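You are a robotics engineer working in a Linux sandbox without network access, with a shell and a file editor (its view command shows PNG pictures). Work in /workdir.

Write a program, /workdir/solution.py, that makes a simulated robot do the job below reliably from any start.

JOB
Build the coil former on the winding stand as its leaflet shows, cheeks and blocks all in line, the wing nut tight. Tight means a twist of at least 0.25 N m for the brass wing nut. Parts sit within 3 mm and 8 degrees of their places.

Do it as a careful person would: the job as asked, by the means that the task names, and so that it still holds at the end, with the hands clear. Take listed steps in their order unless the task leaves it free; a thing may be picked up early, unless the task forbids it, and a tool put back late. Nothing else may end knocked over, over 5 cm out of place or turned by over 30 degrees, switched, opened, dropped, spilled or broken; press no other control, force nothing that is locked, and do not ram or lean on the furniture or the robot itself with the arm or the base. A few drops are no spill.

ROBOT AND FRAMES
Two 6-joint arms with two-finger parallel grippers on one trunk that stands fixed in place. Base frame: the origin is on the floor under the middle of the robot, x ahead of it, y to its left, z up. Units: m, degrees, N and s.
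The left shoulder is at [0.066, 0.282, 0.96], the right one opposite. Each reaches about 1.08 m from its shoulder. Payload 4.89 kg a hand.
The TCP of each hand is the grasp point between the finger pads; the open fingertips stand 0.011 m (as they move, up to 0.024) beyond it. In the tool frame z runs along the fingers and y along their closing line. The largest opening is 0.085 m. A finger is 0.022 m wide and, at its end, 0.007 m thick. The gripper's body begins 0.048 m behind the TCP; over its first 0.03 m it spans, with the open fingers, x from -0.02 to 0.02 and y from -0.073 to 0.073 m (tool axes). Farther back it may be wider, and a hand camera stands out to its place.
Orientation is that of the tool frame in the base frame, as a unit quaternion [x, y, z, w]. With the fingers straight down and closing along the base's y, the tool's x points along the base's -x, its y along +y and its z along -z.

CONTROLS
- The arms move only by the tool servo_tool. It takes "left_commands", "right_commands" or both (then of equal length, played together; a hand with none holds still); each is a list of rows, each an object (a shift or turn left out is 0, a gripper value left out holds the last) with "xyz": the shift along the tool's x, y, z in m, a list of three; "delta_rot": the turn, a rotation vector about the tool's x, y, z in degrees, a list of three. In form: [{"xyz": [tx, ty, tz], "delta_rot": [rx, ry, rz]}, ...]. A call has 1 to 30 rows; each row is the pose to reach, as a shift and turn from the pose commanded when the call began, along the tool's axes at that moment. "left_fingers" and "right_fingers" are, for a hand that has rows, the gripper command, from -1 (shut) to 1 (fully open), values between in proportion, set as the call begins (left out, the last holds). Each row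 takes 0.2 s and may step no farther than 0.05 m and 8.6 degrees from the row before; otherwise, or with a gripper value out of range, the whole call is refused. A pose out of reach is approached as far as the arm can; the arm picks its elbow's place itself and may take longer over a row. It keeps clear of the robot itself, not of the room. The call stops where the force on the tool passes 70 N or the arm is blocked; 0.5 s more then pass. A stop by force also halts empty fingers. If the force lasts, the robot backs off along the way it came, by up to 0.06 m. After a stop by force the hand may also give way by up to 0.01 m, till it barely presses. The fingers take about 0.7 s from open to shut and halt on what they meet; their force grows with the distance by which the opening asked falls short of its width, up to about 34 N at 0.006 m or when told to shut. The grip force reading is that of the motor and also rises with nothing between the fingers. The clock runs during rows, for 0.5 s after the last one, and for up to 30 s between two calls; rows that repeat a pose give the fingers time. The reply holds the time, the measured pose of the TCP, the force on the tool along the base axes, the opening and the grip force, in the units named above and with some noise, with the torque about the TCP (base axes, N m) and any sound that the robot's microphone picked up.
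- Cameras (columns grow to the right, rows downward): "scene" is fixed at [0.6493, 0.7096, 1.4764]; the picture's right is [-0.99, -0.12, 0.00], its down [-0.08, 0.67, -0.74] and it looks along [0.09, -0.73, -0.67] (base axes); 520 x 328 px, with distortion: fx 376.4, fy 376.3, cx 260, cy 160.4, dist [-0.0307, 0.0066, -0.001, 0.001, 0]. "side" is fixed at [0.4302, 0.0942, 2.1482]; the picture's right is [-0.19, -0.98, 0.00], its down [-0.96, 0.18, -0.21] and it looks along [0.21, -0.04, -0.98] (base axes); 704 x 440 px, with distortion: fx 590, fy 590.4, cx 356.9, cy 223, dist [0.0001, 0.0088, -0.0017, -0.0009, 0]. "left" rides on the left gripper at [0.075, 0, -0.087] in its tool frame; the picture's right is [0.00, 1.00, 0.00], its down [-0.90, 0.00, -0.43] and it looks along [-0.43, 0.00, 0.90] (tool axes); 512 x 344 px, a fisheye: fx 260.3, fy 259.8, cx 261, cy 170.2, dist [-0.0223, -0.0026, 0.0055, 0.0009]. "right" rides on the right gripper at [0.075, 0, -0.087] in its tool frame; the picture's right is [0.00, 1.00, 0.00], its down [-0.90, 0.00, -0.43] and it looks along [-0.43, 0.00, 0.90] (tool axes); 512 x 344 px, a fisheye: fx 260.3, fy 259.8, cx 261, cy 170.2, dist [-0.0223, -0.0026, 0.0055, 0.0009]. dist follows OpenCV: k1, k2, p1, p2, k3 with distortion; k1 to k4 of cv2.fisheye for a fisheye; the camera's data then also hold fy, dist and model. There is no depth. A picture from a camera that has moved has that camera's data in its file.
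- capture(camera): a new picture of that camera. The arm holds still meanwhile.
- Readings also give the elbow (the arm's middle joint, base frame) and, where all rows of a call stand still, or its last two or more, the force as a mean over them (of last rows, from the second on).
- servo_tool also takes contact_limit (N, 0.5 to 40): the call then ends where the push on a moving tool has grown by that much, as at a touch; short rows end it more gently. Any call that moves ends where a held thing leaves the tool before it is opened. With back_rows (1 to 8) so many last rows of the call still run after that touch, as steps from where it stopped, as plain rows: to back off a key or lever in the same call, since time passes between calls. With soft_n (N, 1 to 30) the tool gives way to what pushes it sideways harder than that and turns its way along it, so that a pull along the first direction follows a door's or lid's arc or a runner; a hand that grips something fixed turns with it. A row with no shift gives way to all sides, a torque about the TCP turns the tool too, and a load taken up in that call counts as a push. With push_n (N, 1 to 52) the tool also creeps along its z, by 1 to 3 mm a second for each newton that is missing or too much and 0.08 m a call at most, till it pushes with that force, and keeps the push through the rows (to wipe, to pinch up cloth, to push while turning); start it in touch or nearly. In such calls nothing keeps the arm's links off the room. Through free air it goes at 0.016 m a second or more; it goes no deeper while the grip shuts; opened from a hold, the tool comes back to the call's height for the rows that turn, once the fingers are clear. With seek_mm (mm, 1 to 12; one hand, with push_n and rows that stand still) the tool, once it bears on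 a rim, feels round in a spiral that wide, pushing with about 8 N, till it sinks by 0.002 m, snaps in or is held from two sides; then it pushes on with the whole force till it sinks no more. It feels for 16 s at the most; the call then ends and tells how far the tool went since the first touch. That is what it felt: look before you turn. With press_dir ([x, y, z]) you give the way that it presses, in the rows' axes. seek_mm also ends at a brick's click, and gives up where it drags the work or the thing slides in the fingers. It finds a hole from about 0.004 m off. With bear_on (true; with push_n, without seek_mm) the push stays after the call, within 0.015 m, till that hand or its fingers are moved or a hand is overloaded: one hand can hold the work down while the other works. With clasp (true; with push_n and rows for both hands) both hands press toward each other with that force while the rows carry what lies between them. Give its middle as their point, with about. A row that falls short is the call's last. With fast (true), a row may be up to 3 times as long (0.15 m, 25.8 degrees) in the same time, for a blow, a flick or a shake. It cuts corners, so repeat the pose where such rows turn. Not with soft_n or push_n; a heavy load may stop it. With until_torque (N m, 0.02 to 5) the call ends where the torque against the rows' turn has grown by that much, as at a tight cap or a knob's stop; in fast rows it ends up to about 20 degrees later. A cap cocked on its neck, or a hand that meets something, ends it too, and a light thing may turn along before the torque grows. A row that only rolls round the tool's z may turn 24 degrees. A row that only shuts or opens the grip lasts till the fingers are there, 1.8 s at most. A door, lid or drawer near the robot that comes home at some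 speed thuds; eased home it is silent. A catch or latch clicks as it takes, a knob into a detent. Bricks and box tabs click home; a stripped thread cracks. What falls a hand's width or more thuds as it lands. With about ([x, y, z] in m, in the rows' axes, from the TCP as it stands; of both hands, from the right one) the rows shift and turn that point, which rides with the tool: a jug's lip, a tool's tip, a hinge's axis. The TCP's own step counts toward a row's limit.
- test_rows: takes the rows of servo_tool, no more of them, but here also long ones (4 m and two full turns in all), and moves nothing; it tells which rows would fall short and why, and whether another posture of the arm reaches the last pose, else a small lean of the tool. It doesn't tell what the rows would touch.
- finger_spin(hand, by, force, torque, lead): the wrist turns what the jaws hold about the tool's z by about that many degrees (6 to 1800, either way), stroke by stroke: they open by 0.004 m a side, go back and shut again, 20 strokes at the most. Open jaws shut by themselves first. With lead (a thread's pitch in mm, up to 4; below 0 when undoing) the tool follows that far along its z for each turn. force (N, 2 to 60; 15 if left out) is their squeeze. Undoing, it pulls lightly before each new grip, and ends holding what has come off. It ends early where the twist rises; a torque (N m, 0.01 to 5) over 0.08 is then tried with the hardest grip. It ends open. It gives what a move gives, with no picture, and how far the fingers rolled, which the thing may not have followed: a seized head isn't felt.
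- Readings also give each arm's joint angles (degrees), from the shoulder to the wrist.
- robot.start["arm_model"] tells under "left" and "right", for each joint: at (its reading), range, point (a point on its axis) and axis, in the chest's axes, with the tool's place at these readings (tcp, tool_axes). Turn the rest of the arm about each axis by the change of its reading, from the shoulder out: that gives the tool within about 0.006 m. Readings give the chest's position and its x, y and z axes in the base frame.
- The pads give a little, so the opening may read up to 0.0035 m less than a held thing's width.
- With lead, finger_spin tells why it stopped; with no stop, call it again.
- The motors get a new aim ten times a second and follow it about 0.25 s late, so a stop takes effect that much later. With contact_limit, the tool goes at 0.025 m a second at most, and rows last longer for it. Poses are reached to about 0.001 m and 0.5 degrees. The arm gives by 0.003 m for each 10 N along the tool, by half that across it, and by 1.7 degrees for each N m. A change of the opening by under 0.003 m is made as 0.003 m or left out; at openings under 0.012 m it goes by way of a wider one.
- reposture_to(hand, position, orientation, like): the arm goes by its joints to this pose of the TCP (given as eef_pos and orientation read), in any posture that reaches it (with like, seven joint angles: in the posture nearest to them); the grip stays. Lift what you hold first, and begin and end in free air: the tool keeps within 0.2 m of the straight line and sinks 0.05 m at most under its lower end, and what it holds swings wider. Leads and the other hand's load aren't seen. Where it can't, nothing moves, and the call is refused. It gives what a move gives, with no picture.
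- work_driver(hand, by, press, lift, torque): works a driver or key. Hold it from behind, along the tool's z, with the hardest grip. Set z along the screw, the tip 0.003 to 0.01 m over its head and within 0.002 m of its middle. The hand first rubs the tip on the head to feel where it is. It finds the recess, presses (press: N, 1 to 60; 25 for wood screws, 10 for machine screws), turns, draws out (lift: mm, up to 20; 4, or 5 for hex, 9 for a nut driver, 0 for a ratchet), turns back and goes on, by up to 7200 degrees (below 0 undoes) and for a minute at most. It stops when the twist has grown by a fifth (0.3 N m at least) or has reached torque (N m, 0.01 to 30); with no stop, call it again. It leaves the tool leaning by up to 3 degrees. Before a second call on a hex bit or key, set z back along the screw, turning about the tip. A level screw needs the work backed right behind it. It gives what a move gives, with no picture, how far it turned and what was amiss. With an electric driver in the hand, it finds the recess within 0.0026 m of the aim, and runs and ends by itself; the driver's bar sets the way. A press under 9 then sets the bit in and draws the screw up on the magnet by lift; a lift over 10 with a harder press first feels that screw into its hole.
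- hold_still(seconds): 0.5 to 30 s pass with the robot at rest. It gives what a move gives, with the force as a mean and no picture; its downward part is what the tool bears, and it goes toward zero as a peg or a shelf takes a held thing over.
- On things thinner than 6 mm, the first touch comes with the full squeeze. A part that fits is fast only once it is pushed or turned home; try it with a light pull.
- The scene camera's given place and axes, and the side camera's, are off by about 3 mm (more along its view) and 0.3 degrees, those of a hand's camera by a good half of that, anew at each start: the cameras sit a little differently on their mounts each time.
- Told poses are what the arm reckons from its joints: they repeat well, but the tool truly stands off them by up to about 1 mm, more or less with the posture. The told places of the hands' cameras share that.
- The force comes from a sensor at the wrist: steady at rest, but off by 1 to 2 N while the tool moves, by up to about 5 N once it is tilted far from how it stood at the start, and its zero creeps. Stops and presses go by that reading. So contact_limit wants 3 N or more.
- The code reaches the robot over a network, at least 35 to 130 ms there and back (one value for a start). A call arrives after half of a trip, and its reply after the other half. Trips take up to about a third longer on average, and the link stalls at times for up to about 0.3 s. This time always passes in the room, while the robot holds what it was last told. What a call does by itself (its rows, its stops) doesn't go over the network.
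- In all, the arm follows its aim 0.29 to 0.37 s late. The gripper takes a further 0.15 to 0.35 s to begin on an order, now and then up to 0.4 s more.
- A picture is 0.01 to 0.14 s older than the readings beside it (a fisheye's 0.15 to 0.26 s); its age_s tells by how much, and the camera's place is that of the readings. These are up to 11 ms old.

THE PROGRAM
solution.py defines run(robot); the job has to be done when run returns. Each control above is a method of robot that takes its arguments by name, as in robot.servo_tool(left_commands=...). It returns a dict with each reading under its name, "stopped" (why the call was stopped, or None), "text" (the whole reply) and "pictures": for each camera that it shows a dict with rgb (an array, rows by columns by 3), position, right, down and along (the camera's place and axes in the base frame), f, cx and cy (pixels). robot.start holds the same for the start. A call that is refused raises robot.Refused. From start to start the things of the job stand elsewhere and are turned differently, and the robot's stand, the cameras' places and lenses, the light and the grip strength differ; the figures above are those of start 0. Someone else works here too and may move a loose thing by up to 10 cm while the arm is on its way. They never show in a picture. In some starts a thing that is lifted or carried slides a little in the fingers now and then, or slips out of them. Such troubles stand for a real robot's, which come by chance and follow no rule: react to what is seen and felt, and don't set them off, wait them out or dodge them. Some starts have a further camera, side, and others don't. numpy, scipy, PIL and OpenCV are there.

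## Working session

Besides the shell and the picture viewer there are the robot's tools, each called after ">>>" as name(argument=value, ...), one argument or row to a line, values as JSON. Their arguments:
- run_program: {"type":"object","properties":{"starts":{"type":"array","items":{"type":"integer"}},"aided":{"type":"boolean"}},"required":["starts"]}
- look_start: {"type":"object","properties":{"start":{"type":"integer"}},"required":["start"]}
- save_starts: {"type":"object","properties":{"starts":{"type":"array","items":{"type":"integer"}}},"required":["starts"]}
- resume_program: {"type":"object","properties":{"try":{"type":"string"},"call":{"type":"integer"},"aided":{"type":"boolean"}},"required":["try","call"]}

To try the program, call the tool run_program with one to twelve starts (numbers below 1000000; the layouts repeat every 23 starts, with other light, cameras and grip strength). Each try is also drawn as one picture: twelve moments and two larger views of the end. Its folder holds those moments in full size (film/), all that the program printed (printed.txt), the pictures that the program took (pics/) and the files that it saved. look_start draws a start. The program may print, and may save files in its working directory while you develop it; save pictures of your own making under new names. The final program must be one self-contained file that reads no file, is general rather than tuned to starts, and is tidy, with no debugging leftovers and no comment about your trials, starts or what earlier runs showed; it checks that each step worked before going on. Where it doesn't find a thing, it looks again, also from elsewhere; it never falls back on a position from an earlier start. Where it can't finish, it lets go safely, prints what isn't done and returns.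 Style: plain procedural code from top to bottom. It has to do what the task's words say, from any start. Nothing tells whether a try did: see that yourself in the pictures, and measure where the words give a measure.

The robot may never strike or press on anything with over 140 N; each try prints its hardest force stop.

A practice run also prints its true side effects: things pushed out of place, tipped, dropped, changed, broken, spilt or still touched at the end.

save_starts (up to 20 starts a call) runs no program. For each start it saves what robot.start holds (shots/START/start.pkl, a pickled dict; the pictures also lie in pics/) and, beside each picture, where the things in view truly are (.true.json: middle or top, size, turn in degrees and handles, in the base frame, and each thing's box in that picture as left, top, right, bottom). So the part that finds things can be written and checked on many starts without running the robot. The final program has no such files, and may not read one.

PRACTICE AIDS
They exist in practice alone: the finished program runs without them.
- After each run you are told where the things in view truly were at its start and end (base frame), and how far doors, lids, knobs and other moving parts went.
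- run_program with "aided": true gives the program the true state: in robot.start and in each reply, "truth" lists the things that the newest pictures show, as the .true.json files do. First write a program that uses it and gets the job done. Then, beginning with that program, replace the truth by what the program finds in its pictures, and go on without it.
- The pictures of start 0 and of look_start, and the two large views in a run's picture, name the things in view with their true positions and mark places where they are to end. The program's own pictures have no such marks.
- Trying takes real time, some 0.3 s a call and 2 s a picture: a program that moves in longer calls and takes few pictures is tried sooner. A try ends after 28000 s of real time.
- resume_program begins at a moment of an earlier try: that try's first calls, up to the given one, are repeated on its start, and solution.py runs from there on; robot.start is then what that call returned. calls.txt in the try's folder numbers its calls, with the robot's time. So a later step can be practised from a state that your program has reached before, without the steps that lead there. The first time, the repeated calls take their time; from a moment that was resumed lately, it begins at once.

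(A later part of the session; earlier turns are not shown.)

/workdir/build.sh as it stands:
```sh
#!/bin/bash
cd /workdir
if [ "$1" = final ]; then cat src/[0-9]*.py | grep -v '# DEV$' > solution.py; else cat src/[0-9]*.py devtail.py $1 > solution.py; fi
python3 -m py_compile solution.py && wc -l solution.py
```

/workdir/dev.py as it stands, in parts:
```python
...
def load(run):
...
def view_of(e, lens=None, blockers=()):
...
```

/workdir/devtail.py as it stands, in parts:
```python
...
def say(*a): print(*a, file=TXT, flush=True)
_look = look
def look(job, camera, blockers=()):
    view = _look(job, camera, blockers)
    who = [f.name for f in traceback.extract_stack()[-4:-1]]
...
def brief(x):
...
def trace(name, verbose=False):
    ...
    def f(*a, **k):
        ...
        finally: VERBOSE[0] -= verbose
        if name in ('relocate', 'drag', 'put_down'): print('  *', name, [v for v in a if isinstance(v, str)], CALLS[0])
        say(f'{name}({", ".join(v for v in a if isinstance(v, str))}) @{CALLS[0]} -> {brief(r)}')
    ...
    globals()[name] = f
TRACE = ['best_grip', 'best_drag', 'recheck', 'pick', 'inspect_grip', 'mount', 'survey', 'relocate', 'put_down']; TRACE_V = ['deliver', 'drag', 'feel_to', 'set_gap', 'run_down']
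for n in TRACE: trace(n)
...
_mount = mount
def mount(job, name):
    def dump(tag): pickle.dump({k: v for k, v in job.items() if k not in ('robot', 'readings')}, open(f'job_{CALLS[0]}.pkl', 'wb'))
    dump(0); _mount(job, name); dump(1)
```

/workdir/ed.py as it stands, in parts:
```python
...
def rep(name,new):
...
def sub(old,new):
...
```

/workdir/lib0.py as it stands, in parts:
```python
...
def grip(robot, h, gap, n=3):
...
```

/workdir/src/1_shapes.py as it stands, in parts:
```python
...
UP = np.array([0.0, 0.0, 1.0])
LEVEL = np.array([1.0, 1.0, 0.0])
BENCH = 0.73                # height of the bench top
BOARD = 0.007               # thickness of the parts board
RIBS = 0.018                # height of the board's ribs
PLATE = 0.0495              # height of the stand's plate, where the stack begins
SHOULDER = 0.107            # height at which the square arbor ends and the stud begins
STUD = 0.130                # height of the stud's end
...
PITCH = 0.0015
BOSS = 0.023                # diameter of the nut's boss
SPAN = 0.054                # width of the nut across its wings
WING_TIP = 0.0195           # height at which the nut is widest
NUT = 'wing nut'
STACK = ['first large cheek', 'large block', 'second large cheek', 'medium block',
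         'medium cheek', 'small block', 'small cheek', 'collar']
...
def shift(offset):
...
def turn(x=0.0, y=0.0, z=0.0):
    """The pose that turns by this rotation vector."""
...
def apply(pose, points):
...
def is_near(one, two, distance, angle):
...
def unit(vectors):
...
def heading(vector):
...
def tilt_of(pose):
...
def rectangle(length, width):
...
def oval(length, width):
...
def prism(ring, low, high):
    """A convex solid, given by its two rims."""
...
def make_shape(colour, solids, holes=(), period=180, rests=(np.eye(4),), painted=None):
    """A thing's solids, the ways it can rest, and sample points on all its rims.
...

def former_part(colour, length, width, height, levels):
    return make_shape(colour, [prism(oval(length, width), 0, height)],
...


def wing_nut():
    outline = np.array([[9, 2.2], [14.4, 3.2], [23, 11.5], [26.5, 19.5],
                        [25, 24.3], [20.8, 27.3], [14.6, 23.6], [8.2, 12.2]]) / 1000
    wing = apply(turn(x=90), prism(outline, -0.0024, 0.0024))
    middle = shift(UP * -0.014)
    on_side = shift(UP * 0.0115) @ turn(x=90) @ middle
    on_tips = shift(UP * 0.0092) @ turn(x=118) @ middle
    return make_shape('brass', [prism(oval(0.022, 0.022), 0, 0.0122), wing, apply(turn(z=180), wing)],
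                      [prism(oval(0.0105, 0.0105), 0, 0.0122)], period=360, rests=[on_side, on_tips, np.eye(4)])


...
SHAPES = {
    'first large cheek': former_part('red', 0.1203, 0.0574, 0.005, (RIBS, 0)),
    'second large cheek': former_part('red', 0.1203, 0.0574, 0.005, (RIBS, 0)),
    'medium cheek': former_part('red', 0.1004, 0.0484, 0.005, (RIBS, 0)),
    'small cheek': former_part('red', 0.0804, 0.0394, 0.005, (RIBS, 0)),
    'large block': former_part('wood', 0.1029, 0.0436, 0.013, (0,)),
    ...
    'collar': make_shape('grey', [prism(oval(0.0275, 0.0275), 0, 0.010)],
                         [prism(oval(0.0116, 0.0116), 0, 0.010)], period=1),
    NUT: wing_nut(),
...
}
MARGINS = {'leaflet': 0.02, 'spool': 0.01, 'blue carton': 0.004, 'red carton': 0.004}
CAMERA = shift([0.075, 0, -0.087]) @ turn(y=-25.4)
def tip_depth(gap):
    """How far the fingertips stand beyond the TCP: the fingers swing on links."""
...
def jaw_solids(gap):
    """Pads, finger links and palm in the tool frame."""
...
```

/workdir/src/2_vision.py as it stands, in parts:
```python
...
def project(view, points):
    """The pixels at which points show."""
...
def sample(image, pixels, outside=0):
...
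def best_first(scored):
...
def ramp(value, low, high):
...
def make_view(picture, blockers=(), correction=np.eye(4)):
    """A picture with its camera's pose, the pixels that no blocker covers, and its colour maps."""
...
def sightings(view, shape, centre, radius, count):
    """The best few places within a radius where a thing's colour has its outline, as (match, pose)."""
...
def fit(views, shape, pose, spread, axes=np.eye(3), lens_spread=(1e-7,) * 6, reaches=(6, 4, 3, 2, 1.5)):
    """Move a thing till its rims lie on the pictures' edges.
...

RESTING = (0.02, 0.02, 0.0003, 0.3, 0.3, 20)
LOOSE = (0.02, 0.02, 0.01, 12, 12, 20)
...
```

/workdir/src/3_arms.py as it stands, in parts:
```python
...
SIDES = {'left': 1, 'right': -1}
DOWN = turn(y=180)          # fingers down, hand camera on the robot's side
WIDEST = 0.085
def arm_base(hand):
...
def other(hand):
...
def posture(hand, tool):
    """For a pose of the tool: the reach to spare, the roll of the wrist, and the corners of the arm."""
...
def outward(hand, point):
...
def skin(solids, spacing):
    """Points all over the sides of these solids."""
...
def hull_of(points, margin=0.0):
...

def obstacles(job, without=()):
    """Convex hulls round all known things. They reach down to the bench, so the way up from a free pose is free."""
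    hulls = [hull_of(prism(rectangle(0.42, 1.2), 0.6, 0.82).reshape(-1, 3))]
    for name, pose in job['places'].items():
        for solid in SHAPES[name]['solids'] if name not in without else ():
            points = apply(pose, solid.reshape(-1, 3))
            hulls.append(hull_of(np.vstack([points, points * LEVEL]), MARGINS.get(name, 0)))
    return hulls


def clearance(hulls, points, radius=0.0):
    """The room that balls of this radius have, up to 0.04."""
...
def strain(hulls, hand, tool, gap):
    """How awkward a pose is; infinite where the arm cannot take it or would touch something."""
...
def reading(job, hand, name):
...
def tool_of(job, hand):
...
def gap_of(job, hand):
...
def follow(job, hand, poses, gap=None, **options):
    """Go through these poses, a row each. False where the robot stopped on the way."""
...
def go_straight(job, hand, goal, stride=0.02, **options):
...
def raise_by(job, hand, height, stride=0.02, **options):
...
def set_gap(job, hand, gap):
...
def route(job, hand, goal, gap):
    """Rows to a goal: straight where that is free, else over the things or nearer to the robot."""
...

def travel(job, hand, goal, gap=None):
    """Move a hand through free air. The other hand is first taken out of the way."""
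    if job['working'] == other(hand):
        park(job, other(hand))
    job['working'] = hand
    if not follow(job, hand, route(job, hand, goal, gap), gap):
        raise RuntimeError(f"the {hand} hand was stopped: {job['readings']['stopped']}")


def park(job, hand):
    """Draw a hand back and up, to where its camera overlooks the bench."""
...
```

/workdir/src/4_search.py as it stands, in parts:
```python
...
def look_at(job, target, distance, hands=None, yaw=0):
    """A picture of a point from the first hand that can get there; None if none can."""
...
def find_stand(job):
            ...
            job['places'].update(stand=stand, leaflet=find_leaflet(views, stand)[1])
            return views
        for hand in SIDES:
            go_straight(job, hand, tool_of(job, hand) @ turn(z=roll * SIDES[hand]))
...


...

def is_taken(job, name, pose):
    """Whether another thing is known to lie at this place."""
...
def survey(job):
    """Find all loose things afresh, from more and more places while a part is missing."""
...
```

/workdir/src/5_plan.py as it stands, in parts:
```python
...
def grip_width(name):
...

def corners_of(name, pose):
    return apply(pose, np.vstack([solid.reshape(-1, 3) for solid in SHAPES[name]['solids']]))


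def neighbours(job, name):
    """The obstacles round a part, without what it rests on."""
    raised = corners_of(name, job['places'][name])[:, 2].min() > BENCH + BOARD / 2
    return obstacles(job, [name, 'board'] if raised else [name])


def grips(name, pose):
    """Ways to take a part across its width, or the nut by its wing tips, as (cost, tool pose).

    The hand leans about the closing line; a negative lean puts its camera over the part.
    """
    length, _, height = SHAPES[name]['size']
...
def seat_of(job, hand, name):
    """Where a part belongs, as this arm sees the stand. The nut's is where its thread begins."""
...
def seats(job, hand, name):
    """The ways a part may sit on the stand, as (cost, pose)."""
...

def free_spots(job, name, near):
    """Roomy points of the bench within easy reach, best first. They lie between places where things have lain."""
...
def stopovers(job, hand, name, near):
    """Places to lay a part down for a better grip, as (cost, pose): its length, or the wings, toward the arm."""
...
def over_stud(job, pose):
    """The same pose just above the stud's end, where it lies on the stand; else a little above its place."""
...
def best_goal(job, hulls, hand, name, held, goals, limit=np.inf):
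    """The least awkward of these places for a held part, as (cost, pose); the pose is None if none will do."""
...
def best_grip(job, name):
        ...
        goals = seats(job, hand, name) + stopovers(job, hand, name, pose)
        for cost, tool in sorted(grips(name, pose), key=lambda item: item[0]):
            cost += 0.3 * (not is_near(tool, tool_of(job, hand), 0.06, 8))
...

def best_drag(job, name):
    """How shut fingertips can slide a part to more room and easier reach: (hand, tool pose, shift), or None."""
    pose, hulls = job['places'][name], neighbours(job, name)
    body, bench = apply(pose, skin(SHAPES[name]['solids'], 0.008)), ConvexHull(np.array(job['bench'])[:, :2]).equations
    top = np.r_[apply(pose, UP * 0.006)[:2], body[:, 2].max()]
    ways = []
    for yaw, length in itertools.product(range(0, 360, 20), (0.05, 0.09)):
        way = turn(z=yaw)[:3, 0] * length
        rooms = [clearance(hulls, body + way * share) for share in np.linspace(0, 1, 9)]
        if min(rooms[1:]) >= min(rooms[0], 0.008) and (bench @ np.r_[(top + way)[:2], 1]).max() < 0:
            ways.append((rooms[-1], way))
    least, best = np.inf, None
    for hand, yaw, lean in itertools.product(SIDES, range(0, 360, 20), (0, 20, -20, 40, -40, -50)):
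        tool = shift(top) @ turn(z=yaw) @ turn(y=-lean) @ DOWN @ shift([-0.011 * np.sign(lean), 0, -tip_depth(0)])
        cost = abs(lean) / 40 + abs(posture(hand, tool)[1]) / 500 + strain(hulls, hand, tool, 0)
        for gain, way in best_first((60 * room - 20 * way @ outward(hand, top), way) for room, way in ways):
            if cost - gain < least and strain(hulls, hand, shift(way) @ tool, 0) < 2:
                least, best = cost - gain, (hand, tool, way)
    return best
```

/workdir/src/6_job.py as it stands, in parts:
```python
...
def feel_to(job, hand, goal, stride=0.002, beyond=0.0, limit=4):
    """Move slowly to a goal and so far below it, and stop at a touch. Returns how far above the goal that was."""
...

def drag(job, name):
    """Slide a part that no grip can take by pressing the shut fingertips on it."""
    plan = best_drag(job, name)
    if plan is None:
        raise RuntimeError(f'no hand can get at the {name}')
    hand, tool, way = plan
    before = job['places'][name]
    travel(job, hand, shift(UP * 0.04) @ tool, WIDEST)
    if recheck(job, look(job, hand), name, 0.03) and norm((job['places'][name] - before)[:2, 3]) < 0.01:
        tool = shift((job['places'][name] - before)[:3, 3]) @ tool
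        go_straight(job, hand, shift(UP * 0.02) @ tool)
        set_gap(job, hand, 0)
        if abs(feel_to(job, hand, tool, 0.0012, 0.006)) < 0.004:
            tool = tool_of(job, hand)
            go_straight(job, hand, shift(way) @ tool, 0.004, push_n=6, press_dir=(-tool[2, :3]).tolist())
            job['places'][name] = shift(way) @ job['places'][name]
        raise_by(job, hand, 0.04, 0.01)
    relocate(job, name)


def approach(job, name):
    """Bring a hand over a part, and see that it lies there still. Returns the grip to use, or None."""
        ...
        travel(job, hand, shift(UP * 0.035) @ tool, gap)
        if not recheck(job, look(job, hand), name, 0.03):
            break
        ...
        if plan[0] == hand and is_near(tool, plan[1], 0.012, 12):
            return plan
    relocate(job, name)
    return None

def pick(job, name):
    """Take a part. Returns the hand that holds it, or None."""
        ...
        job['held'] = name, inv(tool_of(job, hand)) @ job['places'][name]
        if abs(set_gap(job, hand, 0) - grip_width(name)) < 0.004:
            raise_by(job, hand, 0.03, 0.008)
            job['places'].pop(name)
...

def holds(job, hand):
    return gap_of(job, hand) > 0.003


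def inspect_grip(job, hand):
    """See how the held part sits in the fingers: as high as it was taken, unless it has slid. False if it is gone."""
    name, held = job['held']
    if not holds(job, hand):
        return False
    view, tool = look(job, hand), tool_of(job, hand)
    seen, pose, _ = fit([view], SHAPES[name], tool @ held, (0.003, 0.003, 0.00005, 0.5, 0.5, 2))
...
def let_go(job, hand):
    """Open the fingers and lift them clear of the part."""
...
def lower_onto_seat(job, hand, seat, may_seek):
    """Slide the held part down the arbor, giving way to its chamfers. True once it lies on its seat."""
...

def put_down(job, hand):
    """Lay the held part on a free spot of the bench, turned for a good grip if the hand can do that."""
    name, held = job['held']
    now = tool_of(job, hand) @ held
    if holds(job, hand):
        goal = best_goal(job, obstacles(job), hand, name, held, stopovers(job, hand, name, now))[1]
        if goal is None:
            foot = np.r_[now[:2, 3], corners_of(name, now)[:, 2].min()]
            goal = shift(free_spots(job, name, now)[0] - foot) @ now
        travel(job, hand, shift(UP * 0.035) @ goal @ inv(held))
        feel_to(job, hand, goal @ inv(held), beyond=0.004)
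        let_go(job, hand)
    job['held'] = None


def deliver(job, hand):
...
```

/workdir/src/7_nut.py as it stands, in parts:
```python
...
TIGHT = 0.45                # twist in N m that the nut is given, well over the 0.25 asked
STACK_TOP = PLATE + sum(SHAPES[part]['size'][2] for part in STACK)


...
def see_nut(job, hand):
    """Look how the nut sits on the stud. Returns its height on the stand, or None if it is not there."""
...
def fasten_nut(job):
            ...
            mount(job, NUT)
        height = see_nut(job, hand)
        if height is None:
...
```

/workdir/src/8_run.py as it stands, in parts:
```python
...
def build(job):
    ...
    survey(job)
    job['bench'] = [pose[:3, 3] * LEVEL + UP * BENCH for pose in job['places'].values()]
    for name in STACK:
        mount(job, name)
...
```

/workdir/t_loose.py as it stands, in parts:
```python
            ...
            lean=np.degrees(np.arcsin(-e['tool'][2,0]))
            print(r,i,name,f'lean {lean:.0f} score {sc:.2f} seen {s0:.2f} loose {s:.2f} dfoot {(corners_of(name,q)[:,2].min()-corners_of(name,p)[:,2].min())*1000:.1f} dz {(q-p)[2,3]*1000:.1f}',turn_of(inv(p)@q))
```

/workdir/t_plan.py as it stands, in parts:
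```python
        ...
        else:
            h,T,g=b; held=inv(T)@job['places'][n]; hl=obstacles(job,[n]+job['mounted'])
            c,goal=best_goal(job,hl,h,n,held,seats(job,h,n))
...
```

```bash
cd /workdir && cp -r src src_v1 && python3 - <<'E'
from ed import *
# shapes
rep('former_part','''
def former_part(colour, length, width, height, rests):
    return make_shape(colour, [prism(oval(length, width), 0, height)],
                      [prism(rectangle(0.0126, 0.0126), 0, height)], rests=rests)


def on_side(width, height):
    return shift(UP * width / 2) @ turn(x=90) @ shift(UP * -height / 2)


def cheek(length, width):
    return former_part('red', length, width, 0.005, [shift(UP * level) for level in (RIBS, BOARD, 0)])


def block(length, width):
    return former_part('wood', length, width, 0.013, [np.eye(4), on_side(width, 0.013)])
''')
rep('wing_nut','''
def wing_nut():
    outline = np.array([[9, 2.4], [14.8, 3.4], [22.8, 11.6], [26.8, 19.3],
                        [25.2, 24.7], [21.5, 27.7], [14.8, 24.4], [8.3, 12.3]]) / 1000
    wing = apply(turn(x=90), prism(outline, -0.0024, 0.0024))
    on_tips = shift(UP * 0.0092) @ turn(x=118) @ shift(UP * -0.014)
    return make_shape('brass', [prism(oval(0.023, 0.023), 0, 0.012), wing, apply(turn(z=180), wing)],
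                      [prism(oval(0.01, 0.01), 0, 0.012)], period=360,
                      rests=[on_side(0.023, 0.028), on_tips, np.eye(4)])
''')
import re
s=open('src/1_shapes.py').read()
s=re.sub(r"former_part\('red', ([\d.]+), ([\d.]+), 0.005, \(RIBS, 0\)\)",r"cheek(\1, \2)",s)
s=re.sub(r"former_part\('wood', ([\d.]+), ([\d.]+), 0.013, \(0,\)\)",r"block(\1, \2)",s)
s=s.replace("[prism(oval(0.0116, 0.0116), 0, 0.010)], period=1),","[prism(oval(0.0116, 0.0116), 0, 0.010)], rests=[np.eye(4), on_side(0.0275, 0.010)]),")
s=s.replace("BOSS = 0.023                # diameter of the nut's boss\n","")
s=s.replace("MARGINS = {","""RIB_SOLIDS = [prism(rectangle(0.059, 0.024) + [x, y], 0, RIBS) for x in (-0.08, 0.08) for y in (-0.055, 0.055)]
MARGINS = {""")
open('src/1_shapes.py','w').write(s)

rep('obstacles','''
def obstacles(job, without=()):
    """Convex hulls round all known things. They reach down to the floor, so the way up from a free pose is free."""
    hulls = [hull_of(prism(rectangle(0.42, 1.2), 0.6, 0.82).reshape(-1, 3))]
    for name in job['places'].keys() - set(without):
        for solid in SHAPES[name]['solids'] + RIB_SOLIDS * (name == 'board'):
            points = apply(job['places'][name], solid.reshape(-1, 3))
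            hulls.append(hull_of(np.vstack([points, points * LEVEL]), MARGINS.get(name, 0)))
    return hulls
''')
rep('travel','''
def travel(job, hand, goal, gap=None):
    """Move a hand through free air, with the other one out of the way. It halts where it loses what it holds."""
    if job['working'] == other(hand):
        park(job, other(hand))
    job['working'] = hand
    if not follow(job, hand, route(job, hand, goal, gap), gap) and 'left the tool' not in job['readings']['stopped']:
        raise RuntimeError(f"the {hand} hand was {job['readings']['stopped']}")
''')
rep('look','''
def look(job, camera):
    picture = job['robot'].capture(camera=camera)['pictures'][camera]
    if camera not in SIDES:
        return make_view(picture)
    jaws = [apply(tool_of(job, camera), solid) for solid in jaw_solids(gap_of(job, camera))]
    return make_view(picture, jaws, job['lenses'][camera])
''')
sub("            return views\n","            return\n")
rep('corners_of','')
rep('is_taken','''
def corners_of(name, pose):
    return apply(pose, np.vstack([solid.reshape(-1, 3) for solid in SHAPES[name]['solids']]))


def foot_of(name, pose):
    return corners_of(name, pose)[:, 2].min()


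def is_taken(job, name, pose):
    """Whether another thing is known to lie at this place."""
    others = job['places'].keys() - {name, 'board', 'leaflet'} if name != 'board' else ()
    return any(norm((pose - job['places'][thing])[:2, 3])
               < 0.012 + min(SHAPES[thing]['size'][1], SHAPES[name]['size'][1]) / 2 for thing in others)
''')
rep('recheck','''
def recheck(job, view, name, near, radius):
    """Find a part again in a close picture. Where it is not seen to rest flat, it may lean on something."""
    shape = SHAPES[name]
    guesses = [near] + [pose for _, pose in sightings(view, shape, near[:3, 3], radius, 1 if radius < 0.05 else 4)]
    fits = best_first(fit([view], shape, pose, RESTING)[:2] for pose in guesses if not is_taken(job, name, pose))
    for _, guess in fits[:4] if fits and fits[0][0] < 0.9 else ():
        for tilt in ((0, 0), (16, 0), (-16, 0), (0, 9), (0, -9)):
            seen, pose, _ = fit([view], shape, guess @ turn(*tilt), LOOSE, reaches=(12, 9, 6, 6, 4, 3, 2, 1.5))
            if -0.004 < foot_of(name, pose) - BENCH < RIBS + 0.008:
                fits.append((seen - 0.08, pose))
    for seen, pose in best_first(fits):
        say(f'  recheck {name} seen {seen:.2f} colour {colour_share(view, shape, pose):.2f}', brief(pose), len(fits))  # DEV
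        if seen > 0.55 and colour_share(view, shape, pose) > 0.3 and not is_taken(job, name, pose):
            job['places'][name] = pose
            return True
    return False
''')
rep('relocate','''
def relocate(job, name, near):
    """Look for a part that is not where it was: first round that place, then all over the bench."""
    for distance, yaw in ((0.26, 0), (0.2, 70)):
        view = look_at(job, near[:3, 3] * LEVEL + UP * BENCH, distance, yaw=yaw)
        if view and recheck(job, view, name, near, 0.14):
            return
    survey(job)
''')
sub('''RESTING = (0.02''','''def colour_share(view, shape, pose):
    """How much of a thing at this pose has its colour."""
    points = np.vstack([0.8 * solid.reshape(-1, 3) + 0.2 * solid.mean(axis=(0, 1)) for solid in shape['solids']])
    return sample(view['colours'][shape['colour']], project(view, apply(pose, points))[None]).mean()


RESTING = (0.02''')
rep('neighbours','''
def neighbours(job, name):
    """The obstacles round a part that rise above its underside."""
    foot = foot_of(name, job['places'][name])
    return [(faces, low, high) for faces, low, high in obstacles(job, [name]) if high[2] > foot + 0.0025]
''')
rep('grips','''
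def finger_floor(job, name):
    """How low the fingertips may go beside a part: past its underside only where its edges overhang."""
    pose, (length, width, _) = job['places'][name], SHAPES[name]['size']
    beside = apply(pose, [(x, side * (width / 2 + out), -0.004) for x in np.linspace(-0.4, 0.4, 7) * length
                          for side in (-1, 1) for out in (0, 0.008, 0.017)])
    overhangs = beside[:, 2].min() > BENCH + BOARD and clearance(obstacles(job, [name]), beside) > 0.002
    return max(BENCH, foot_of(name, pose)) + (-0.004 if overhangs and tilt_of(pose) < 3 else 0.0015)


def grips(job, name):
    """Ways to take a part across its width, or the nut by its wing tips, as (cost, tool pose).

    The closing line is level and the hand leans about it; a negative lean puts its camera over the part.
    """
    pose, (length, _, height), floor = job['places'][name], SHAPES[name]['size'], finger_floor(job, name)
    level, yaws, offsets, best_lean = height / 2, (0, 180), (0, 0.14, -0.14, 0.26, -0.26), -30
    if name == NUT:
        level, yaws, offsets, best_lean, height = WING_TIP, (90, 270), (0,), 40, 0.005
    elif name == 'collar':
        yaws, offsets = np.arange(0, 360, 30) - heading(pose[:, 0]) * (tilt_of(pose) < 45), (0,)
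    pad = np.array(list(itertools.product(np.linspace(-0.011, 0.011, 23), [0], np.linspace(0, -0.03, 31))))
    pad += UP * tip_depth(grip_width(name))
    for yaw, lean, offset in itertools.product(yaws, (-48, -40, -30, -20, -10, 0, 10, 20, 30, 40), offsets):
        line = pose @ turn(z=yaw) @ shift([offset * length, 0, level])
        slope = abs(line[2, 1])
        middle = line[:3, 3] - UP * slope * grip_width(name) / 2
        points = apply(turn(y=-lean) @ DOWN, pad)
        rise = max(floor - middle[2], -0.01) - points[:, 2].min()
        touching = points[abs(points[:, 2] + rise) <= height / 2]
        if slope < 0.42 and len(touching):
            place = turn(z=heading(line[:, 1]) - 90) @ shift([-touching[:, 0].mean(), 0, rise])
            cost = abs(abs(lean) - abs(best_lean)) / 30 + 0.6 * (lean * best_lean < 0) + 6 * abs(offset) + slope
            yield cost + 3 * ramp(len(touching), 60, 10), shift(middle) @ place @ turn(y=-lean) @ DOWN
''')
sub("sorted(grips(name, pose), key","sorted(grips(job, name), key")
rep('free_spots','''
def bench_room(job, points):
    """How far points lie inside the part of the bench on which things have been seen to stand."""
    sides = ConvexHull(np.vstack(job['bench'])[:, :2]).equations
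    return -(points[..., :2] @ sides[:, :2].T + sides[:, 2]).max(axis=-1)


def free_spots(job, name, near):
    """Roomy points of the bench within easy reach, best first."""
    hulls = obstacles(job, [name])
    steps = np.arange(-0.5, 0.5, 0.03)
    grid = apply(job['places']['stand'], list(itertools.product(steps, steps, [0]))) * LEVEL + UP * BENCH
    spots = []
    for spot in grid[bench_room(job, grid) > 0.03]:
        far = min(norm((spot - arm_base(hand))[:2]) for hand in job['stands'])
        spots.append((clearance(hulls, spot[None], 0.06) - 0.4 * max(0, far - 0.72)
                      - 0.05 * norm(spot - near[:3, 3]), spot))
    return [spot for _, spot in best_first(spots)]
''')
rep('best_drag','''
def best_drag(job, name):
    """How shut fingertips can slide a part to more room and easier reach, and off what it leans on.

    Returns (hand, tool pose, shift), or None.
    """
    pose, hulls = job['places'][name], neighbours(job, name)
    body = apply(pose, skin(SHAPES[name]['solids'], 0.008))
    top = np.r_[apply(pose, UP * 0.005)[:2], body[:, 2].max()]
    downhill = pose[:3, 2] * LEVEL * (name != NUT)
    ways = []
    for yaw, length in itertools.product(range(0, 360, 15), (0.03, 0.06, 0.09)):
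        way = turn(z=heading(pose[:, 0]) + yaw)[:3, 0] * length
        rooms = [clearance(hulls, body + way * share) for share in np.linspace(0, 1, 9)]
        if min(rooms[1:]) >= min(rooms[0] - 0.001, 0.006) and bench_room(job, top + way) > 0:
            ways.append((60 * clearance(hulls, (body + way) * LEVEL + UP * BENCH) + 2 * unit(way) @ downhill, way))
    least, best = np.inf, None
    for hand, yaw, lean in itertools.product(SIDES, range(0, 360, 20), (0, 20, -20, 40, -40, -50)):
        tool = shift(top) @ turn(z=yaw) @ turn(y=-lean) @ DOWN @ shift([-0.011 * np.sign(lean), 0, -tip_depth(0)])
        cost = abs(lean) / 40 + abs(posture(hand, tool)[1]) / 500 + strain(hulls, hand, tool, 0)
        for gain, way in best_first((gain - 20 * way @ outward(hand, top), way) for gain, way in ways):
            if cost - gain < least and strain(hulls, hand, shift(way) @ tool, 0) < 2:
                least, best = cost - gain, (hand, tool, way)
    return best
''')
rep('drag','''
def drag(job, name):
    """Slide a part that no grip can take by pressing the shut fingertips on it."""
    plan = best_drag(job, name)
    if plan is None:
        raise RuntimeError(f'no hand can get at the {name}')
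    hand, tool, way = plan
    before = job['places'][name]
    travel(job, hand, shift(UP * 0.04) @ tool, WIDEST)
    if recheck(job, look(job, hand), name, before, 0.03) and norm((job['places'][name] - before)[:2, 3]) < 0.01:
        tool = shift((job['places'][name] - before)[:3, 3]) @ tool
        go_straight(job, hand, shift(UP * 0.02) @ tool)
        set_gap(job, hand, 0)
        sink = np.ptp(corners_of(name, before)[:, 2]) / 2 + 0.003
        if feel_to(job, hand, tool, 0.0012, sink) < 0.004 and job['readings']['stopped']:
            tool = tool_of(job, hand)
            go_straight(job, hand, shift(way) @ tool, 0.004, push_n=6, press_dir=(-tool[2, :3]).tolist())
            job['places'][name] = shift(way) @ job['places'][name]
        raise_by(job, hand, 0.04, 0.01)
    relocate(job, name, job['places'][name])
''')
sub("if not recheck(job, look(job, hand), name, 0.03):","if not recheck(job, look(job, hand), name, job['places'][name], 0.03):")
sub("""            return plan
    relocate(job, name)""","""            return plan
    relocate(job, name, job['places'][name])""")
sub("""    raise_by(job, hand, 0.04, 0.01)
    relocate(job, name)
    return None""","""    raise_by(job, hand, 0.04, 0.01)
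    relocate(job, name, job['places'][name])
    return None""")
sub("""        if abs(set_gap(job, hand, 0) - grip_width(name)) < 0.004:
""","""        set_gap(job, hand, 0)
        if holds(job, hand):
""")
rep('holds','')
sub('''def pick(job, name):''','''def holds(job, hand):
    """Whether the fingers squeeze something as wide as the part that they should hold."""
    return abs(gap_of(job, hand) - grip_width(job['held'][0])) < 0.0045 and reading(job, hand, 'grip_force') > 5


def pick(job, name):''')
rep('put_down','''
def put_down(job, hand):
    """Lay what is still held on a free spot of the bench, turned for a good grip if the hand can do that."""
    name, held = job['held']
    now = tool_of(job, hand) @ held
    if set_gap(job, hand, 0) > 0.002:
        goal = best_goal(job, obstacles(job), hand, name, held, stopovers(job, hand, name, now))[1]
        if goal is None:
            goal = shift(free_spots(job, name, now)[0] - np.r_[now[:2, 3], foot_of(name, now)]) @ now
        travel(job, hand, shift(UP * 0.05) @ goal @ inv(held))
        if not job['readings']['stopped']:
            feel_to(job, hand, goal @ inv(held), beyond=0.004)
            let_go(job, hand)
    job['held'] = None
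''')
rep('see_nut','')
rep('deliver','''
def see_on_stand(job, hand, name):
    """Look whether a part is threaded on the stand. Returns its height there, or None."""
    stand = job['stands'][hand]
    heights = (STACK_TOP, STUD) if name == NUT else ((inv(stand) @ seat_of(job, hand, name))[2, 3], SHOULDER)
    for yaw in (0, 60):
        view = look_at(job, apply(stand, UP * STUD), 0.13, [hand], yaw)
        fits = [fit([view], SHAPES[name], stand @ shift(UP * height) @ turn(z=angle),
                    (0.0001, 0.0001, 0.003, 0.3, 0.3, 10))[:2]
                for height in np.linspace(*heights, 3) for angle in range(0, 180, 15) if view]
        for seen, pose in best_first(fits):
            height = (inv(stand) @ pose)[2, 3]
            if seen > 0.5: print(f'  on stand {name} {seen:.2f}', brief(inv(stand) @ pose))  # DEV
            if seen > 0.6 and height > min(heights) - 0.003 and colour_share(view, SHAPES[name], pose) > 0.3:
                job['places'][name] = pose
                return height
    return None


def deliver(job, hand):
    """Thread the held part onto the stand. False where it was lost, or had to be laid down for another grip."""
    name, missed = job['held'][0], False
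    for _ in range(5):
        held = job['held'][1]
        seat = best_goal(job, obstacles(job, job['mounted']), hand, name, held, seats(job, hand, name))[1]
        if seat is None or not holds(job, hand):
            break
        travel(job, hand, shift(UP * 0.02) @ over_stud(job, seat) @ inv(held))
        if not holds(job, hand) or not inspect_grip(job, hand):
            break
        if is_near(held, job['held'][1], 0.005, 5):
            if lower_onto_seat(job, hand, seat, missed):
                let_go(job, hand)
                return True
            missed = True
    put_down(job, hand)
    return False


def find_fallen(job, hand, name):
    """Look for a part that has left the fingers. True if it has fallen onto its seat."""
    near, seat = shift(tool_of(job, hand)[:3, 3]), seat_of(job, hand, name)
    if norm((near - seat)[:2, 3]) < 0.05 and see_on_stand(job, hand, name) is not None:
        return any(is_near(job['places'][name], pose, 0.002, 10) for _, pose in seats(job, hand, name))
    relocate(job, name, near)
    return False
''')
rep('mount','''
def mount(job, name):
    """Bring a part to its seat on the stand."""
    for _ in range(14):
        if name not in job['places']:
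            survey(job)
        if name not in job['places']:
            raise RuntimeError(f'the {name} is nowhere to be seen')
        hand = pick(job, name)
        if hand and (deliver(job, hand) or name not in job['places'] and find_fallen(job, hand, name)):
            job['mounted'].append(name)
            return
    raise RuntimeError(f'the {name} would not go onto the stand')
''')
sub("""    if not holds(job, hand):
        return False
    view, tool = look""","""    view, tool = look""")
sub("unless it has slid. False if it is gone.","unless it has slid. False if unclear.")
sub("height = see_nut(job, hand)","height = see_on_stand(job, hand, NUT)")
sub("STACK_TOP = PLATE + sum(SHAPES[part]['size'][2] for part in STACK)\n","")
sub("RIB_SOLIDS = [","STACK_TOP = PLATE + sum(SHAPES[part]['size'][2] for part in STACK)\nRIB_SOLIDS = [")
sub("""    job['bench'] = [pose[:3, 3] * LEVEL + UP * BENCH for pose in job['places'].values()]
""","""    job['bench'] = [corners_of(name, pose) for name, pose in job['places'].items() if name != 'leaflet']
""")
E
sed -i 's/def look(job, camera, blockers=()):/def look(job, camera):/; s/_look(job, camera, blockers)/_look(job, camera)/' devtail.py
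./build.sh; cat t_plan.py; cat t_survey.py
```

```text
1362 solution.py
exec(open('dev.py').read())
jobs=pickle.load(open('jobs.pkl','rb'))
for s,job in jobs.items():
    line=''; t=time.time()
    for n in STACK+[NUT]:
        b=best_grip(job,n)
        if b is None: d=best_drag(job,n); line+=f' | DRAG {d and (d[0],round(180-tilt_of(d[1])),d[2])}'
        else:
            h,T,g=b; held=inv(T)@job['places'][n]; hl=obstacles(job,[n]+job['mounted'])
            c,goal=best_goal(job,hl,h,n,held,seats(job,h,n))
            line+=f" | {h[0]}{np.degrees(np.arcsin(-T[2,0])):4.0f}{'t' if g<grip_width(n)+.01 else ' '}{held[0,3]*1000:3.0f} {c:3.1f}"
        job['places'][n]=seat_of(job,'left',n); job['mounted'].append(n)
    print(f'{s:2}',line,round(time.time()-t))
exec(open('dev.py').read())
for run in sys.argv[1:]:
    run=os.path.basename(run); L=load(run); tr=truth_of(int(run.split('start')[1]))
    vs=[view_of(e) for e in L[-3:]]; st=L[-1]['places']['stand']; line=''; t=time.time()
    for n in SHAPES:
        if n in('stand','leaflet','second large cheek'): continue
        c=agreed(vs,SHAPES[n],st[:3,3],.55)
        T=[tr[n]]+([tr['second large cheek']] if 'large cheek' in n else [])
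        ok=[min(norm((p[:3,3]-q)[:2]) for q in T)<.02 for s,p in c]
        line+=f" {''.join(w[0] for w in n.split())}:"+'+'.join(f'{s:.2f}' for (s,p),o in zip(c,ok) if o)+'/'+f"{max([s for (s,p),o in zip(c,ok) if not o]+[0]):.2f}"
    print(run,line,round(time.time()-t))
```

```bash
cd /workdir && python3 - <<'E'
from ed import *
sub("job['places'].items() if name != 'leaflet']","job['places'].items() if name not in MARGINS]")
E
sed -i "s/^    line=''; t=time.time()/    line=''; t=time.time(); job['bench']=[corners_of(n,p) for n,p in job['places'].items() if n not in MARGINS]/" t_plan.py
cat > t_recheck.py <<'E'
exec(open('dev.py').read())
say=print
for r in sys.argv[1:]:
    r=os.path.basename(r); L=load(r)
    tr=open(f'runs/{r}/trace.txt').read().split('\n')
    for k,l in enumerate(tr):
        nx=[m for m in tr[k+1:k+40] if not m.startswith('  recheck')][:1]
        if '[look' in l and nx and nx[0].startswith('recheck'):
            i=int(l.split()[1]); name=nx[0][8:].split(')')[0]; e=L[i]; v=view_of(e); job={'places':dict(e['places'])}
            if name not in job['places']: continue
            t=time.time(); out=[]; say=lambda *a: out.append(' '.join(map(str,a)))
            ok=recheck(job,v,name,job['places'][name],0.03 if 'relocate' not in l else 0.14)
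            print(r,i,ok,round(time.time()-t,1),out[-1] if ok else out[:2])
E
(python3 t_plan.py > v/plan.txt 2>&1 &) ; python3 t_recheck.py 012_start0 014_start4 014_start20 | cut -c1-250; sleep 100; cat v/plan.txt
```

```text
012_start0 19 True 0.1   recheck first large cheek seen 0.97 colour 0.85 <[829.3 289.7 748. ] yaw 0.6 tilt 0.4> 4
012_start0 21 True 0.1   recheck large block seen 0.99 colour 1.00 <[ 769.5 -127.   729.7] yaw -0.4 tilt 0.1> 3
012_start0 23 True 0.1   recheck second large cheek seen 0.98 colour 1.00 <[673.2 172.9 748.4] yaw 2.5 tilt 0.1> 4
012_start0 25 True 0.1   recheck medium block seen 0.99 colour 1.00 <[696.5   1.9 730.1] yaw 41.5 tilt 0.1> 3
012_start0 27 True 0.1   recheck medium cheek seen 0.99 colour 1.00 <[668.3 282.5 748.6] yaw 4.5 tilt 0.1> 4
012_start0 29 True 0.1   recheck small block seen 0.97 colour 1.00 <[939.3 -89.  729.7] yaw 33.1 tilt 0.2> 3
012_start0 31 True 0.1   recheck small cheek seen 0.96 colour 1.00 <[832.6 179.2 748.3] yaw 6.4 tilt 0.1> 4
012_start0 33 True 0.3   recheck collar seen 0.85 colour 1.00 <[ 695.  -224.7  730. ] yaw 3.8 tilt 0.0> 8
012_start0 34 True 0.2   recheck collar seen 0.88 colour 1.00 <[ 694.6 -224.7  730. ] yaw 20.1 tilt 0.0> 15
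012_start0 36 False 0.2 ['  recheck wing nut seen 0.10 colour 0.00 <[ 825.1 -294.5  745.8] yaw -77.0 tilt 118.0> 3', '  recheck wing nut seen 0.04 colour 0.00 <[ 819.5 -300.6  750.1] yaw -87.0 tilt 134.4> 3']
012_start0 37 True 0.8   recheck wing nut seen 0.89 colour 1.00 <[ 778.6 -356.1  745.7] yaw -104.4 tilt 118.0> 20
012_start0 38 True 0.6   recheck wing nut seen 0.75 colour 0.99 <[ 776.1 -356.   745.2] yaw -103.0 tilt 113.5> 22
014_start4 19 True 0.1   recheck first large cheek seen 0.99 colour 1.00 <[767.  103.6 748.1] yaw -2.3 tilt 0.1> 4
014_start4 21 True 0.3   recheck large block seen 0.91 colour 1.00 <[ 684.9 -244.4  732.4] yaw 62.8 tilt 0.5> 16
014_start4 23 True 0.1   recheck second large cheek seen 0.97 colour 1.00 <[930.6 208.1 747.1] yaw -4.0 tilt 0.4> 4
014_start4 25 False 0.1 ['  recheck medium block seen 0.05 colour 0.00 <[ 964.2 -271.9  730.1] yaw 86.3 tilt 0.1> 3', '  recheck medium block seen -0.02 colour 0.01 <[ 963.6 -273.9  731.2] yaw 84.7 tilt 0.7> 3']
014_start4 26 True 0.1   recheck medium block seen 0.91 colour 1.00 <[ 903.2 -240.   730.1] yaw 82.2 tilt 0.1> 3
014_start4 27 True 0.3   recheck medium block seen 0.91 colour 1.00 <[ 902.8 -240.3  732.9] yaw 81.8 tilt 1.9> 14
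014_start4 29 True 0.1   recheck medium cheek seen 0.99 colour 1.00 <[771.  213.1 748.7] yaw -0.4 tilt 0.2> 4
014_start4 33 True 0.4   recheck medium cheek seen 0.78 colour 1.00 <[771.  250.4 739.2] yaw -2.9 tilt 0.4> 24
014_start4 34 True 0.4   recheck medium cheek seen 0.88 colour 1.00 <[769.5 250.5 742.2] yaw -2.4 tilt 3.5> 24
014_start4 35 True 0.4   recheck medium cheek seen 0.80 colour 1.00 <[771.1 250.3 737.5] yaw -2.8 tilt 0.1> 24
014_start4 36 True 0.4   recheck medium cheek seen 0.89 colour 1.00 <[769.5 250.7 743. ] yaw -2.6 tilt 3.7> 24
014_start4 37 True 0.4   recheck medium cheek seen 0.80 colour 1.00 <[770.5 250.7 737.4] yaw -2.6 tilt 0.1> 24
014_start4 38 True 0.4   recheck medium cheek seen 0.90 colour 1.00 <[769.4 250.7 741.4] yaw -2.6 tilt 2.8> 24
014_start4 39 True 0.4   recheck medium cheek seen 0.81 colour 1.00 <[770.9 250.3 737.5] yaw -2.5 tilt 0.1> 24
014_start4 40 True 0.4   recheck medium cheek seen 0.88 colour 1.00 <[768.7 250.8 742.8] yaw -2.2 tilt 3.2> 24
014_start4 41 True 0.4   recheck medium cheek seen 0.75 colour 1.00 <[770.8 250.6 737.4] yaw -2.4 tilt 0.1> 24
014_start4 42 True 0.5   recheck medium cheek seen 0.89 colour 1.00 <[769.6 250.5 742.4] yaw -2.6 tilt 3.5> 24
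014_start4 43 True 0.4   recheck medium cheek seen 0.73 colour 1.00 <[770.7 250.  740. ] yaw -2.6 tilt 1.6> 24
014_start4 44 True 0.5   recheck medium cheek seen 0.90 colour 1.00 <[769.7 250.6 742. ] yaw -2.5 tilt 2.7> 24
014_start4 45 True 0.4   recheck medium cheek seen 0.73 colour 1.00 <[771.  250.4 739.6] yaw -2.7 tilt 1.3> 24
014_start4 46 True 0.4   recheck medium cheek seen 0.88 colour 1.00 <[769.5 250.5 742.8] yaw -2.6 tilt 3.9> 24
014_start4 47 True 0.4   recheck medium cheek seen 0.74 colour 1.00 <[770.9 250.1 737.4] yaw -2.5 tilt 0.1> 24
014_start4 48 True 0.4   recheck medium cheek seen 0.89 colour 1.00 <[768.9 250.8 742. ] yaw -2.7 tilt 3.8> 24
014_start4 49 True 0.4   recheck medium cheek seen 0.81 colour 1.00 <[770.8 250.6 737.3] yaw -2.4 tilt 0.0> 24
014_start4 50 True 0.5   recheck medium cheek seen 0.89 colour 1.00 <[769.7 250.2 742.5] yaw -2.6 tilt 4.1> 24
014_start4 51 True 0.4   recheck medium cheek seen 0.80 colour 1.00 <[770.8 250.8 737.3] yaw -2.4 tilt 0.0> 24
014_start4 52 True 0.4   recheck medium cheek seen 0.88 colour 1.00 <[769.1 250.4 742.7] yaw -2.7 tilt 4.4> 24
014_start4 53 True 0.4   recheck medium cheek seen 0.81 colour 1.00 <[770.4 250.5 737.5] yaw -2.8 tilt 0.1> 24
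014_start4 54 True 0.4   recheck medium cheek seen 0.88 colour 1.00 <[769.5 249.7 744.1] yaw -2.9 tilt 4.7> 24
014_start20 19 True 0.1   recheck first large cheek seen 0.97 colour 1.00 <[440.5 -45.8 748.3] yaw 73.8 tilt 0.0> 4
014_start20 21 True 0.1   recheck large block seen 0.99 colour 1.00 <[621.  -87.5 729.8] yaw 18.6 tilt 0.0> 3
014_start20 23 True 0.1   recheck second large cheek seen 0.98 colour 1.00 <[379.7 138.6 748.4] yaw 71.7 tilt 0.1> 4
014_start20 25 True 0.1   recheck medium block seen 0.99 colour 1.00 <[772.  175.8 730.1] yaw 90.1 tilt 0.1> 3
014_start20 27 True 0.1   recheck medium cheek seen 0.99 colour 1.00 <[335.2 -15.1 748.4] yaw 75.6 tilt 0.1> 4
014_start20 29 True 0.1   recheck small block seen 0.99 colour 1.00 <[733.4 -68.4 730.2] yaw 28.4 tilt 0.1> 3
014_start20 32 True 0.1   recheck small cheek seen 0.97 colour 1.00 <[485.7 108.2 748.4] yaw 77.7 tilt 0.0> 4
014_start20 35 True 0.3   recheck collar seen 0.82 colour 1.00 <[768.3  47.2 730. ] yaw -3.4 tilt 0.0> 13
014_start20 37 True 0.6   recheck wing nut seen 0.79 colour 0.99 <[917.4  27.7 741.6] yaw 134.7 tilt 87.2> 20
014_start20 38 True 0.6   recheck wing nut seen 0.79 colour 1.00 <[693.6 -72.2 741.7] yaw -62.1 tilt 89.8> 14
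014_start20 39 True 0.8   recheck wing nut seen 0.85 colour 1.00 <[694.2 -71.2 739.3] yaw -61.7 tilt 89.5> 25
014_start20 40 True 0.6   recheck wing nut seen 0.75 colour 0.99 <[693.9 -72.3 741.7] yaw -62.4 tilt 89.7> 14
014_start20 41 True 0.8   recheck wing nut seen 0.88 colour 1.00 <[695.  -70.7 740.8] yaw -61.1 tilt 91.1> 26
014_start20 42 True 0.6   recheck wing nut seen 0.76 colour 1.00 <[693.7 -71.8 741.5] yaw -62.9 tilt 89.5> 14
014_start20 43 True 0.8   recheck wing nut seen 0.84 colour 1.00 <[694.3 -70.2 741.3] yaw -61.1 tilt 90.6> 26
014_start20 44 True 0.6   recheck wing nut seen 0.78 colour 1.00 <[693.6 -72.1 741.6] yaw -62.4 tilt 89.6> 15
014_start20 45 True 0.8   recheck wing nut seen 0.81 colour 1.00 <[695.  -70.8 739.5] yaw -61.2 tilt 91.2> 24
014_start20 46 True 0.6   recheck wing nut seen 0.78 colour 1.00 <[693.9 -72.1 742.2] yaw -62.3 tilt 89.8> 13
014_start20 47 True 0.8   recheck wing nut seen 0.84 colour 1.00 <[695.  -70.3 741.1] yaw -61.3 tilt 91.3> 26
014_start20 48 True 0.6   recheck wing nut seen 0.80 colour 1.00 <[694.1 -71.8 741.7] yaw -62.0 tilt 89.9> 14
014_start20 49 True 0.8   recheck wing nut seen 0.83 colour 1.00 <[694.2 -70.  741.4] yaw -61.0 tilt 90.2> 25
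014_start20 50 True 0.6   recheck wing nut seen 0.78 colour 1.00 <[693.5 -71.4 741.1] yaw -61.7 tilt 90.2> 14
014_start20 51 True 0.8   recheck wing nut seen 0.80 colour 1.00 <[694.1 -71.2 742.7] yaw -61.7 tilt 90.8> 26
014_start20 52 True 0.6   recheck wing nut seen 0.79 colour 1.00 <[693.9 -72.  741.7] yaw -62.5 tilt 89.7> 13
014_start20 53 True 0.8   recheck wing nut seen 0.81 colour 1.00 <[694.9 -69.8 739.8] yaw -62.1 tilt 89.9> 23
014_start20 54 True 0.6   recheck wing nut seen 0.76 colour 1.00 <[694.3 -71.9 741.6] yaw -62.3 tilt 89.8> 15
014_start20 55 True 0.8   recheck wing nut seen 0.85 colour 1.00 <[694.5 -69.7 741.9] yaw -60.7 tilt 89.6> 26
014_start20 56 True 0.6   recheck wing nut seen 0.78 colour 0.99 <[693.8 -71.8 741.7] yaw -62.1 tilt 89.6> 14
014_start20 57 True 0.8   recheck wing nut seen 0.80 colour 1.00 <[695.3 -70.2 739.8] yaw -61.8 tilt 90.7> 29
014_start20 58 True 0.6   recheck wing nut seen 0.78 colour 1.00 <[694.1 -72.  741.8] yaw -62.3 tilt 89.7> 15
014_start20 59 True 0.8   recheck wing nut seen 0.83 colour 1.00 <[694.2 -71.2 741.9] yaw -61.6 tilt 91.0> 25
 0  | l  40   7 0.1 | r -30  -8 0.4 | l -30  -5 0.3 | l -30  -8 0.1 | l -30  -5 0.1 | r  10   2 0.1 | l -20  -2 0.1 | l -30  -9 0.1 | r  40 -12 0.1 1
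 1  | l  40   7 0.1 | l -30  -8 0.3 | l -30  -5 0.3 | r  30   8 0.1 | l -30  -5 0.1 | r -30  -8 0.1 | r -30  -5 0.1 | r -30  -9 0.1 | r  20 -18 1.4 1
 2  | l  40   7 0.1 | l -30  -8 0.3 | l -30  -5 0.3 | r  30   8 0.1 | l -30  -5 0.1 | r -30  -8 0.1 | l  30   5 0.1 | r -30  -9 0.1 | r  40 -12 0.1 1
 3  | l -40  -7 0.0 | r -20   9 0.2 | l -30  -5 0.2 | r  30 -11 0.0 | l -30  -5 0.0 | l -30  -8 0.0 | l -30  -5 0.0 | l -30  -9 0.0 | DRAG ('right', 40, array([-0.01, -0.09,  0.  ])) 2
 4  | l  40   7 0.1 | r -30  -8 0.3 | r -30  -5 0.3 | r -30  -8 0.1 | l -30  -5 0.1 | l -30  -8 0.1 | l  30   5 0.1 | DRAG ('left', 50, array([0.03, 0.01, 0.  ])) | r -40  12 0.0 2
 5  | l -40  -7 0.1 | r -30  -8 0.4 | l -30  -5 0.3 | l -30  11 0.1 | l -30  -5 0.1 | l -30  -8 0.1 | l -30  -5 0.1 | r -30  -9 0.1 | r  40 -12 0.1 2
 6  | l  40   7 0.1 | r -30  -8 0.4 | l -30  -5 0.3 | DRAG ('right', 0, array([-0.08, -0.05,  0.  ])) | l -30  -5 0.1 | r -30  -8 0.1 | l -30  -5 0.1 | l -30  -9 0.1 | r  40 -12 0.1 2
 7  | l  40   7 0.1 | r -30  -8 0.4 | l -30  -5 0.3 | l -30  -8 0.1 | l -30  -5 0.1 | r -40 -11 0.1 | l -30  -5 0.1 | r -30  -9 0.1 | r  40 -12 0.1 1
 8  | l  40   7 0.1 | r -30  -8 0.3 | l -30  -5 0.3 | r -30  -8 0.1 | l -30  -5 0.1 | l -48  -1 0.1 | l -30  -5 0.1 | r -48 -13 0.1 | r  40 -12 0.1 2
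 9  | l  40   7 0.1 | r -30  -8 0.3 | l -30  -5 0.3 | r -48t  2 0.1 | l -30  -5 0.1 | r -30  -8 0.1 | l  30   5 0.1 | r -30  -9 0.1 | r  40 -12 0.1 2
10  | l  40   7 0.1 | r -30  -8 0.4 | l -30  -5 0.3 | l -30  -8 0.1 | l -30  -5 0.1 | r -30  -8 0.1 | l -10  -0 0.1 | l -30  -9 0.1 | r  20 -18 1.4 1
11  | l  40   7 0.1 | r -30  -8 0.4 | l -30  -5 0.3 | r -30  -8 0.1 | l -30  -5 0.1 | l -30  -8 0.1 | l  30   5 0.1 | r -30  -9 0.1 | r  40 -12 0.1 1
12  | l  40   7 0.1 | r  30   8 0.3 | l -30  -5 0.3 | r -30  -8 0.1 | l -30  -5 0.1 | l -30  -8 0.1 | l  30   5 0.1 | r -30  -9 0.1 | r  40 -12 0.1 2
13  | l  40   7 0.1 | l -30  -8 0.3 | l -30  -5 0.3 | l -30  -8 0.1 | l -30  -5 0.1 | r -30  -8 0.1 | l  30   5 0.1 | r -30  -9 0.1 | r  40 -12 0.1 1
14  | l  40   7 0.1 | r -30  -8 0.3 | l -30  -5 0.3 | r -30  -8 0.1 | l -30  -5 0.1 | r -30  -8 0.1 | r  20   2 0.1 | r -30  -9 0.1 | r  40 -12 0.1 1
15  | l  40   7 0.1 | r -30  -8 0.5 | l -30  -5 0.3 | r -30  -8 0.2 | l -30  -5 0.1 | l -30  -8 0.1 | l  30   5 0.1 | l -30  -9 0.1 | r  40 -12 0.1 1
16  | l  40   7 0.1 | r -30  -8 0.3 | r -30  -5 0.3 | r -20  -5 0.1 | r -30  -5 0.1 | r -30  -8 0.1 | r -30  -5 0.1 | r -30  -9 0.1 | r  40 -12 0.1 1
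17  | l  40   7 0.1 | r -30  -8 0.3 | l -30  -5 0.3 | DRAG ('right', 20, array([-0.07, -0.06,  0.  ])) | l -30  -5 0.1 | r -10  -2 0.1 | l  30   5 0.1 | r -30  -9 0.1 | r  40 -12 0.1 2
18  | l  40   7 0.1 | r  30   8 0.3 | l -30  -5 0.3 | r -10 -14 0.1 | l -30  -5 0.1 | r -30  -8 0.1 | l  30   5 0.1 | r -30  -9 0.1 | r  40 -12 0.1 1
19  | l -30  -5 0.7 | r -30  -8 0.4 | l -30  -5 0.3 | r -30  -8 0.1 | l -30  -5 0.1 | r -30  -8 0.1 | l -30  -5 0.1 | l -30  -9 0.1 | r  40 -12 0.1 1
20  | l -40  -7 0.0 | l -30  -8 0.3 | l -30  -5 0.2 | l -20  -5 0.0 | l -30  -5 0.0 | l -30  -8 0.0 | l -30  -5 0.0 | l -30  -9 0.0 | r -40 -18 inf 1
21  | l  40   7 0.1 | r -48 -13 0.4 | l -30  -5 0.3 | l -30  -8 0.1 | l -30  -5 0.1 | r -48 -13 0.1 | l  30t  5 0.1 | r -30  -9 0.1 | l  40 -12 0.1 2
22  | l  40   7 0.1 | r -30  -8 0.4 | l -30  -5 0.3 | r -30   2 0.1 | l -30  -5 0.1 | r -30  -8 0.1 | l  30   5 0.1 | r -30  -9 0.1 | l  40 -12 0.1 1
```

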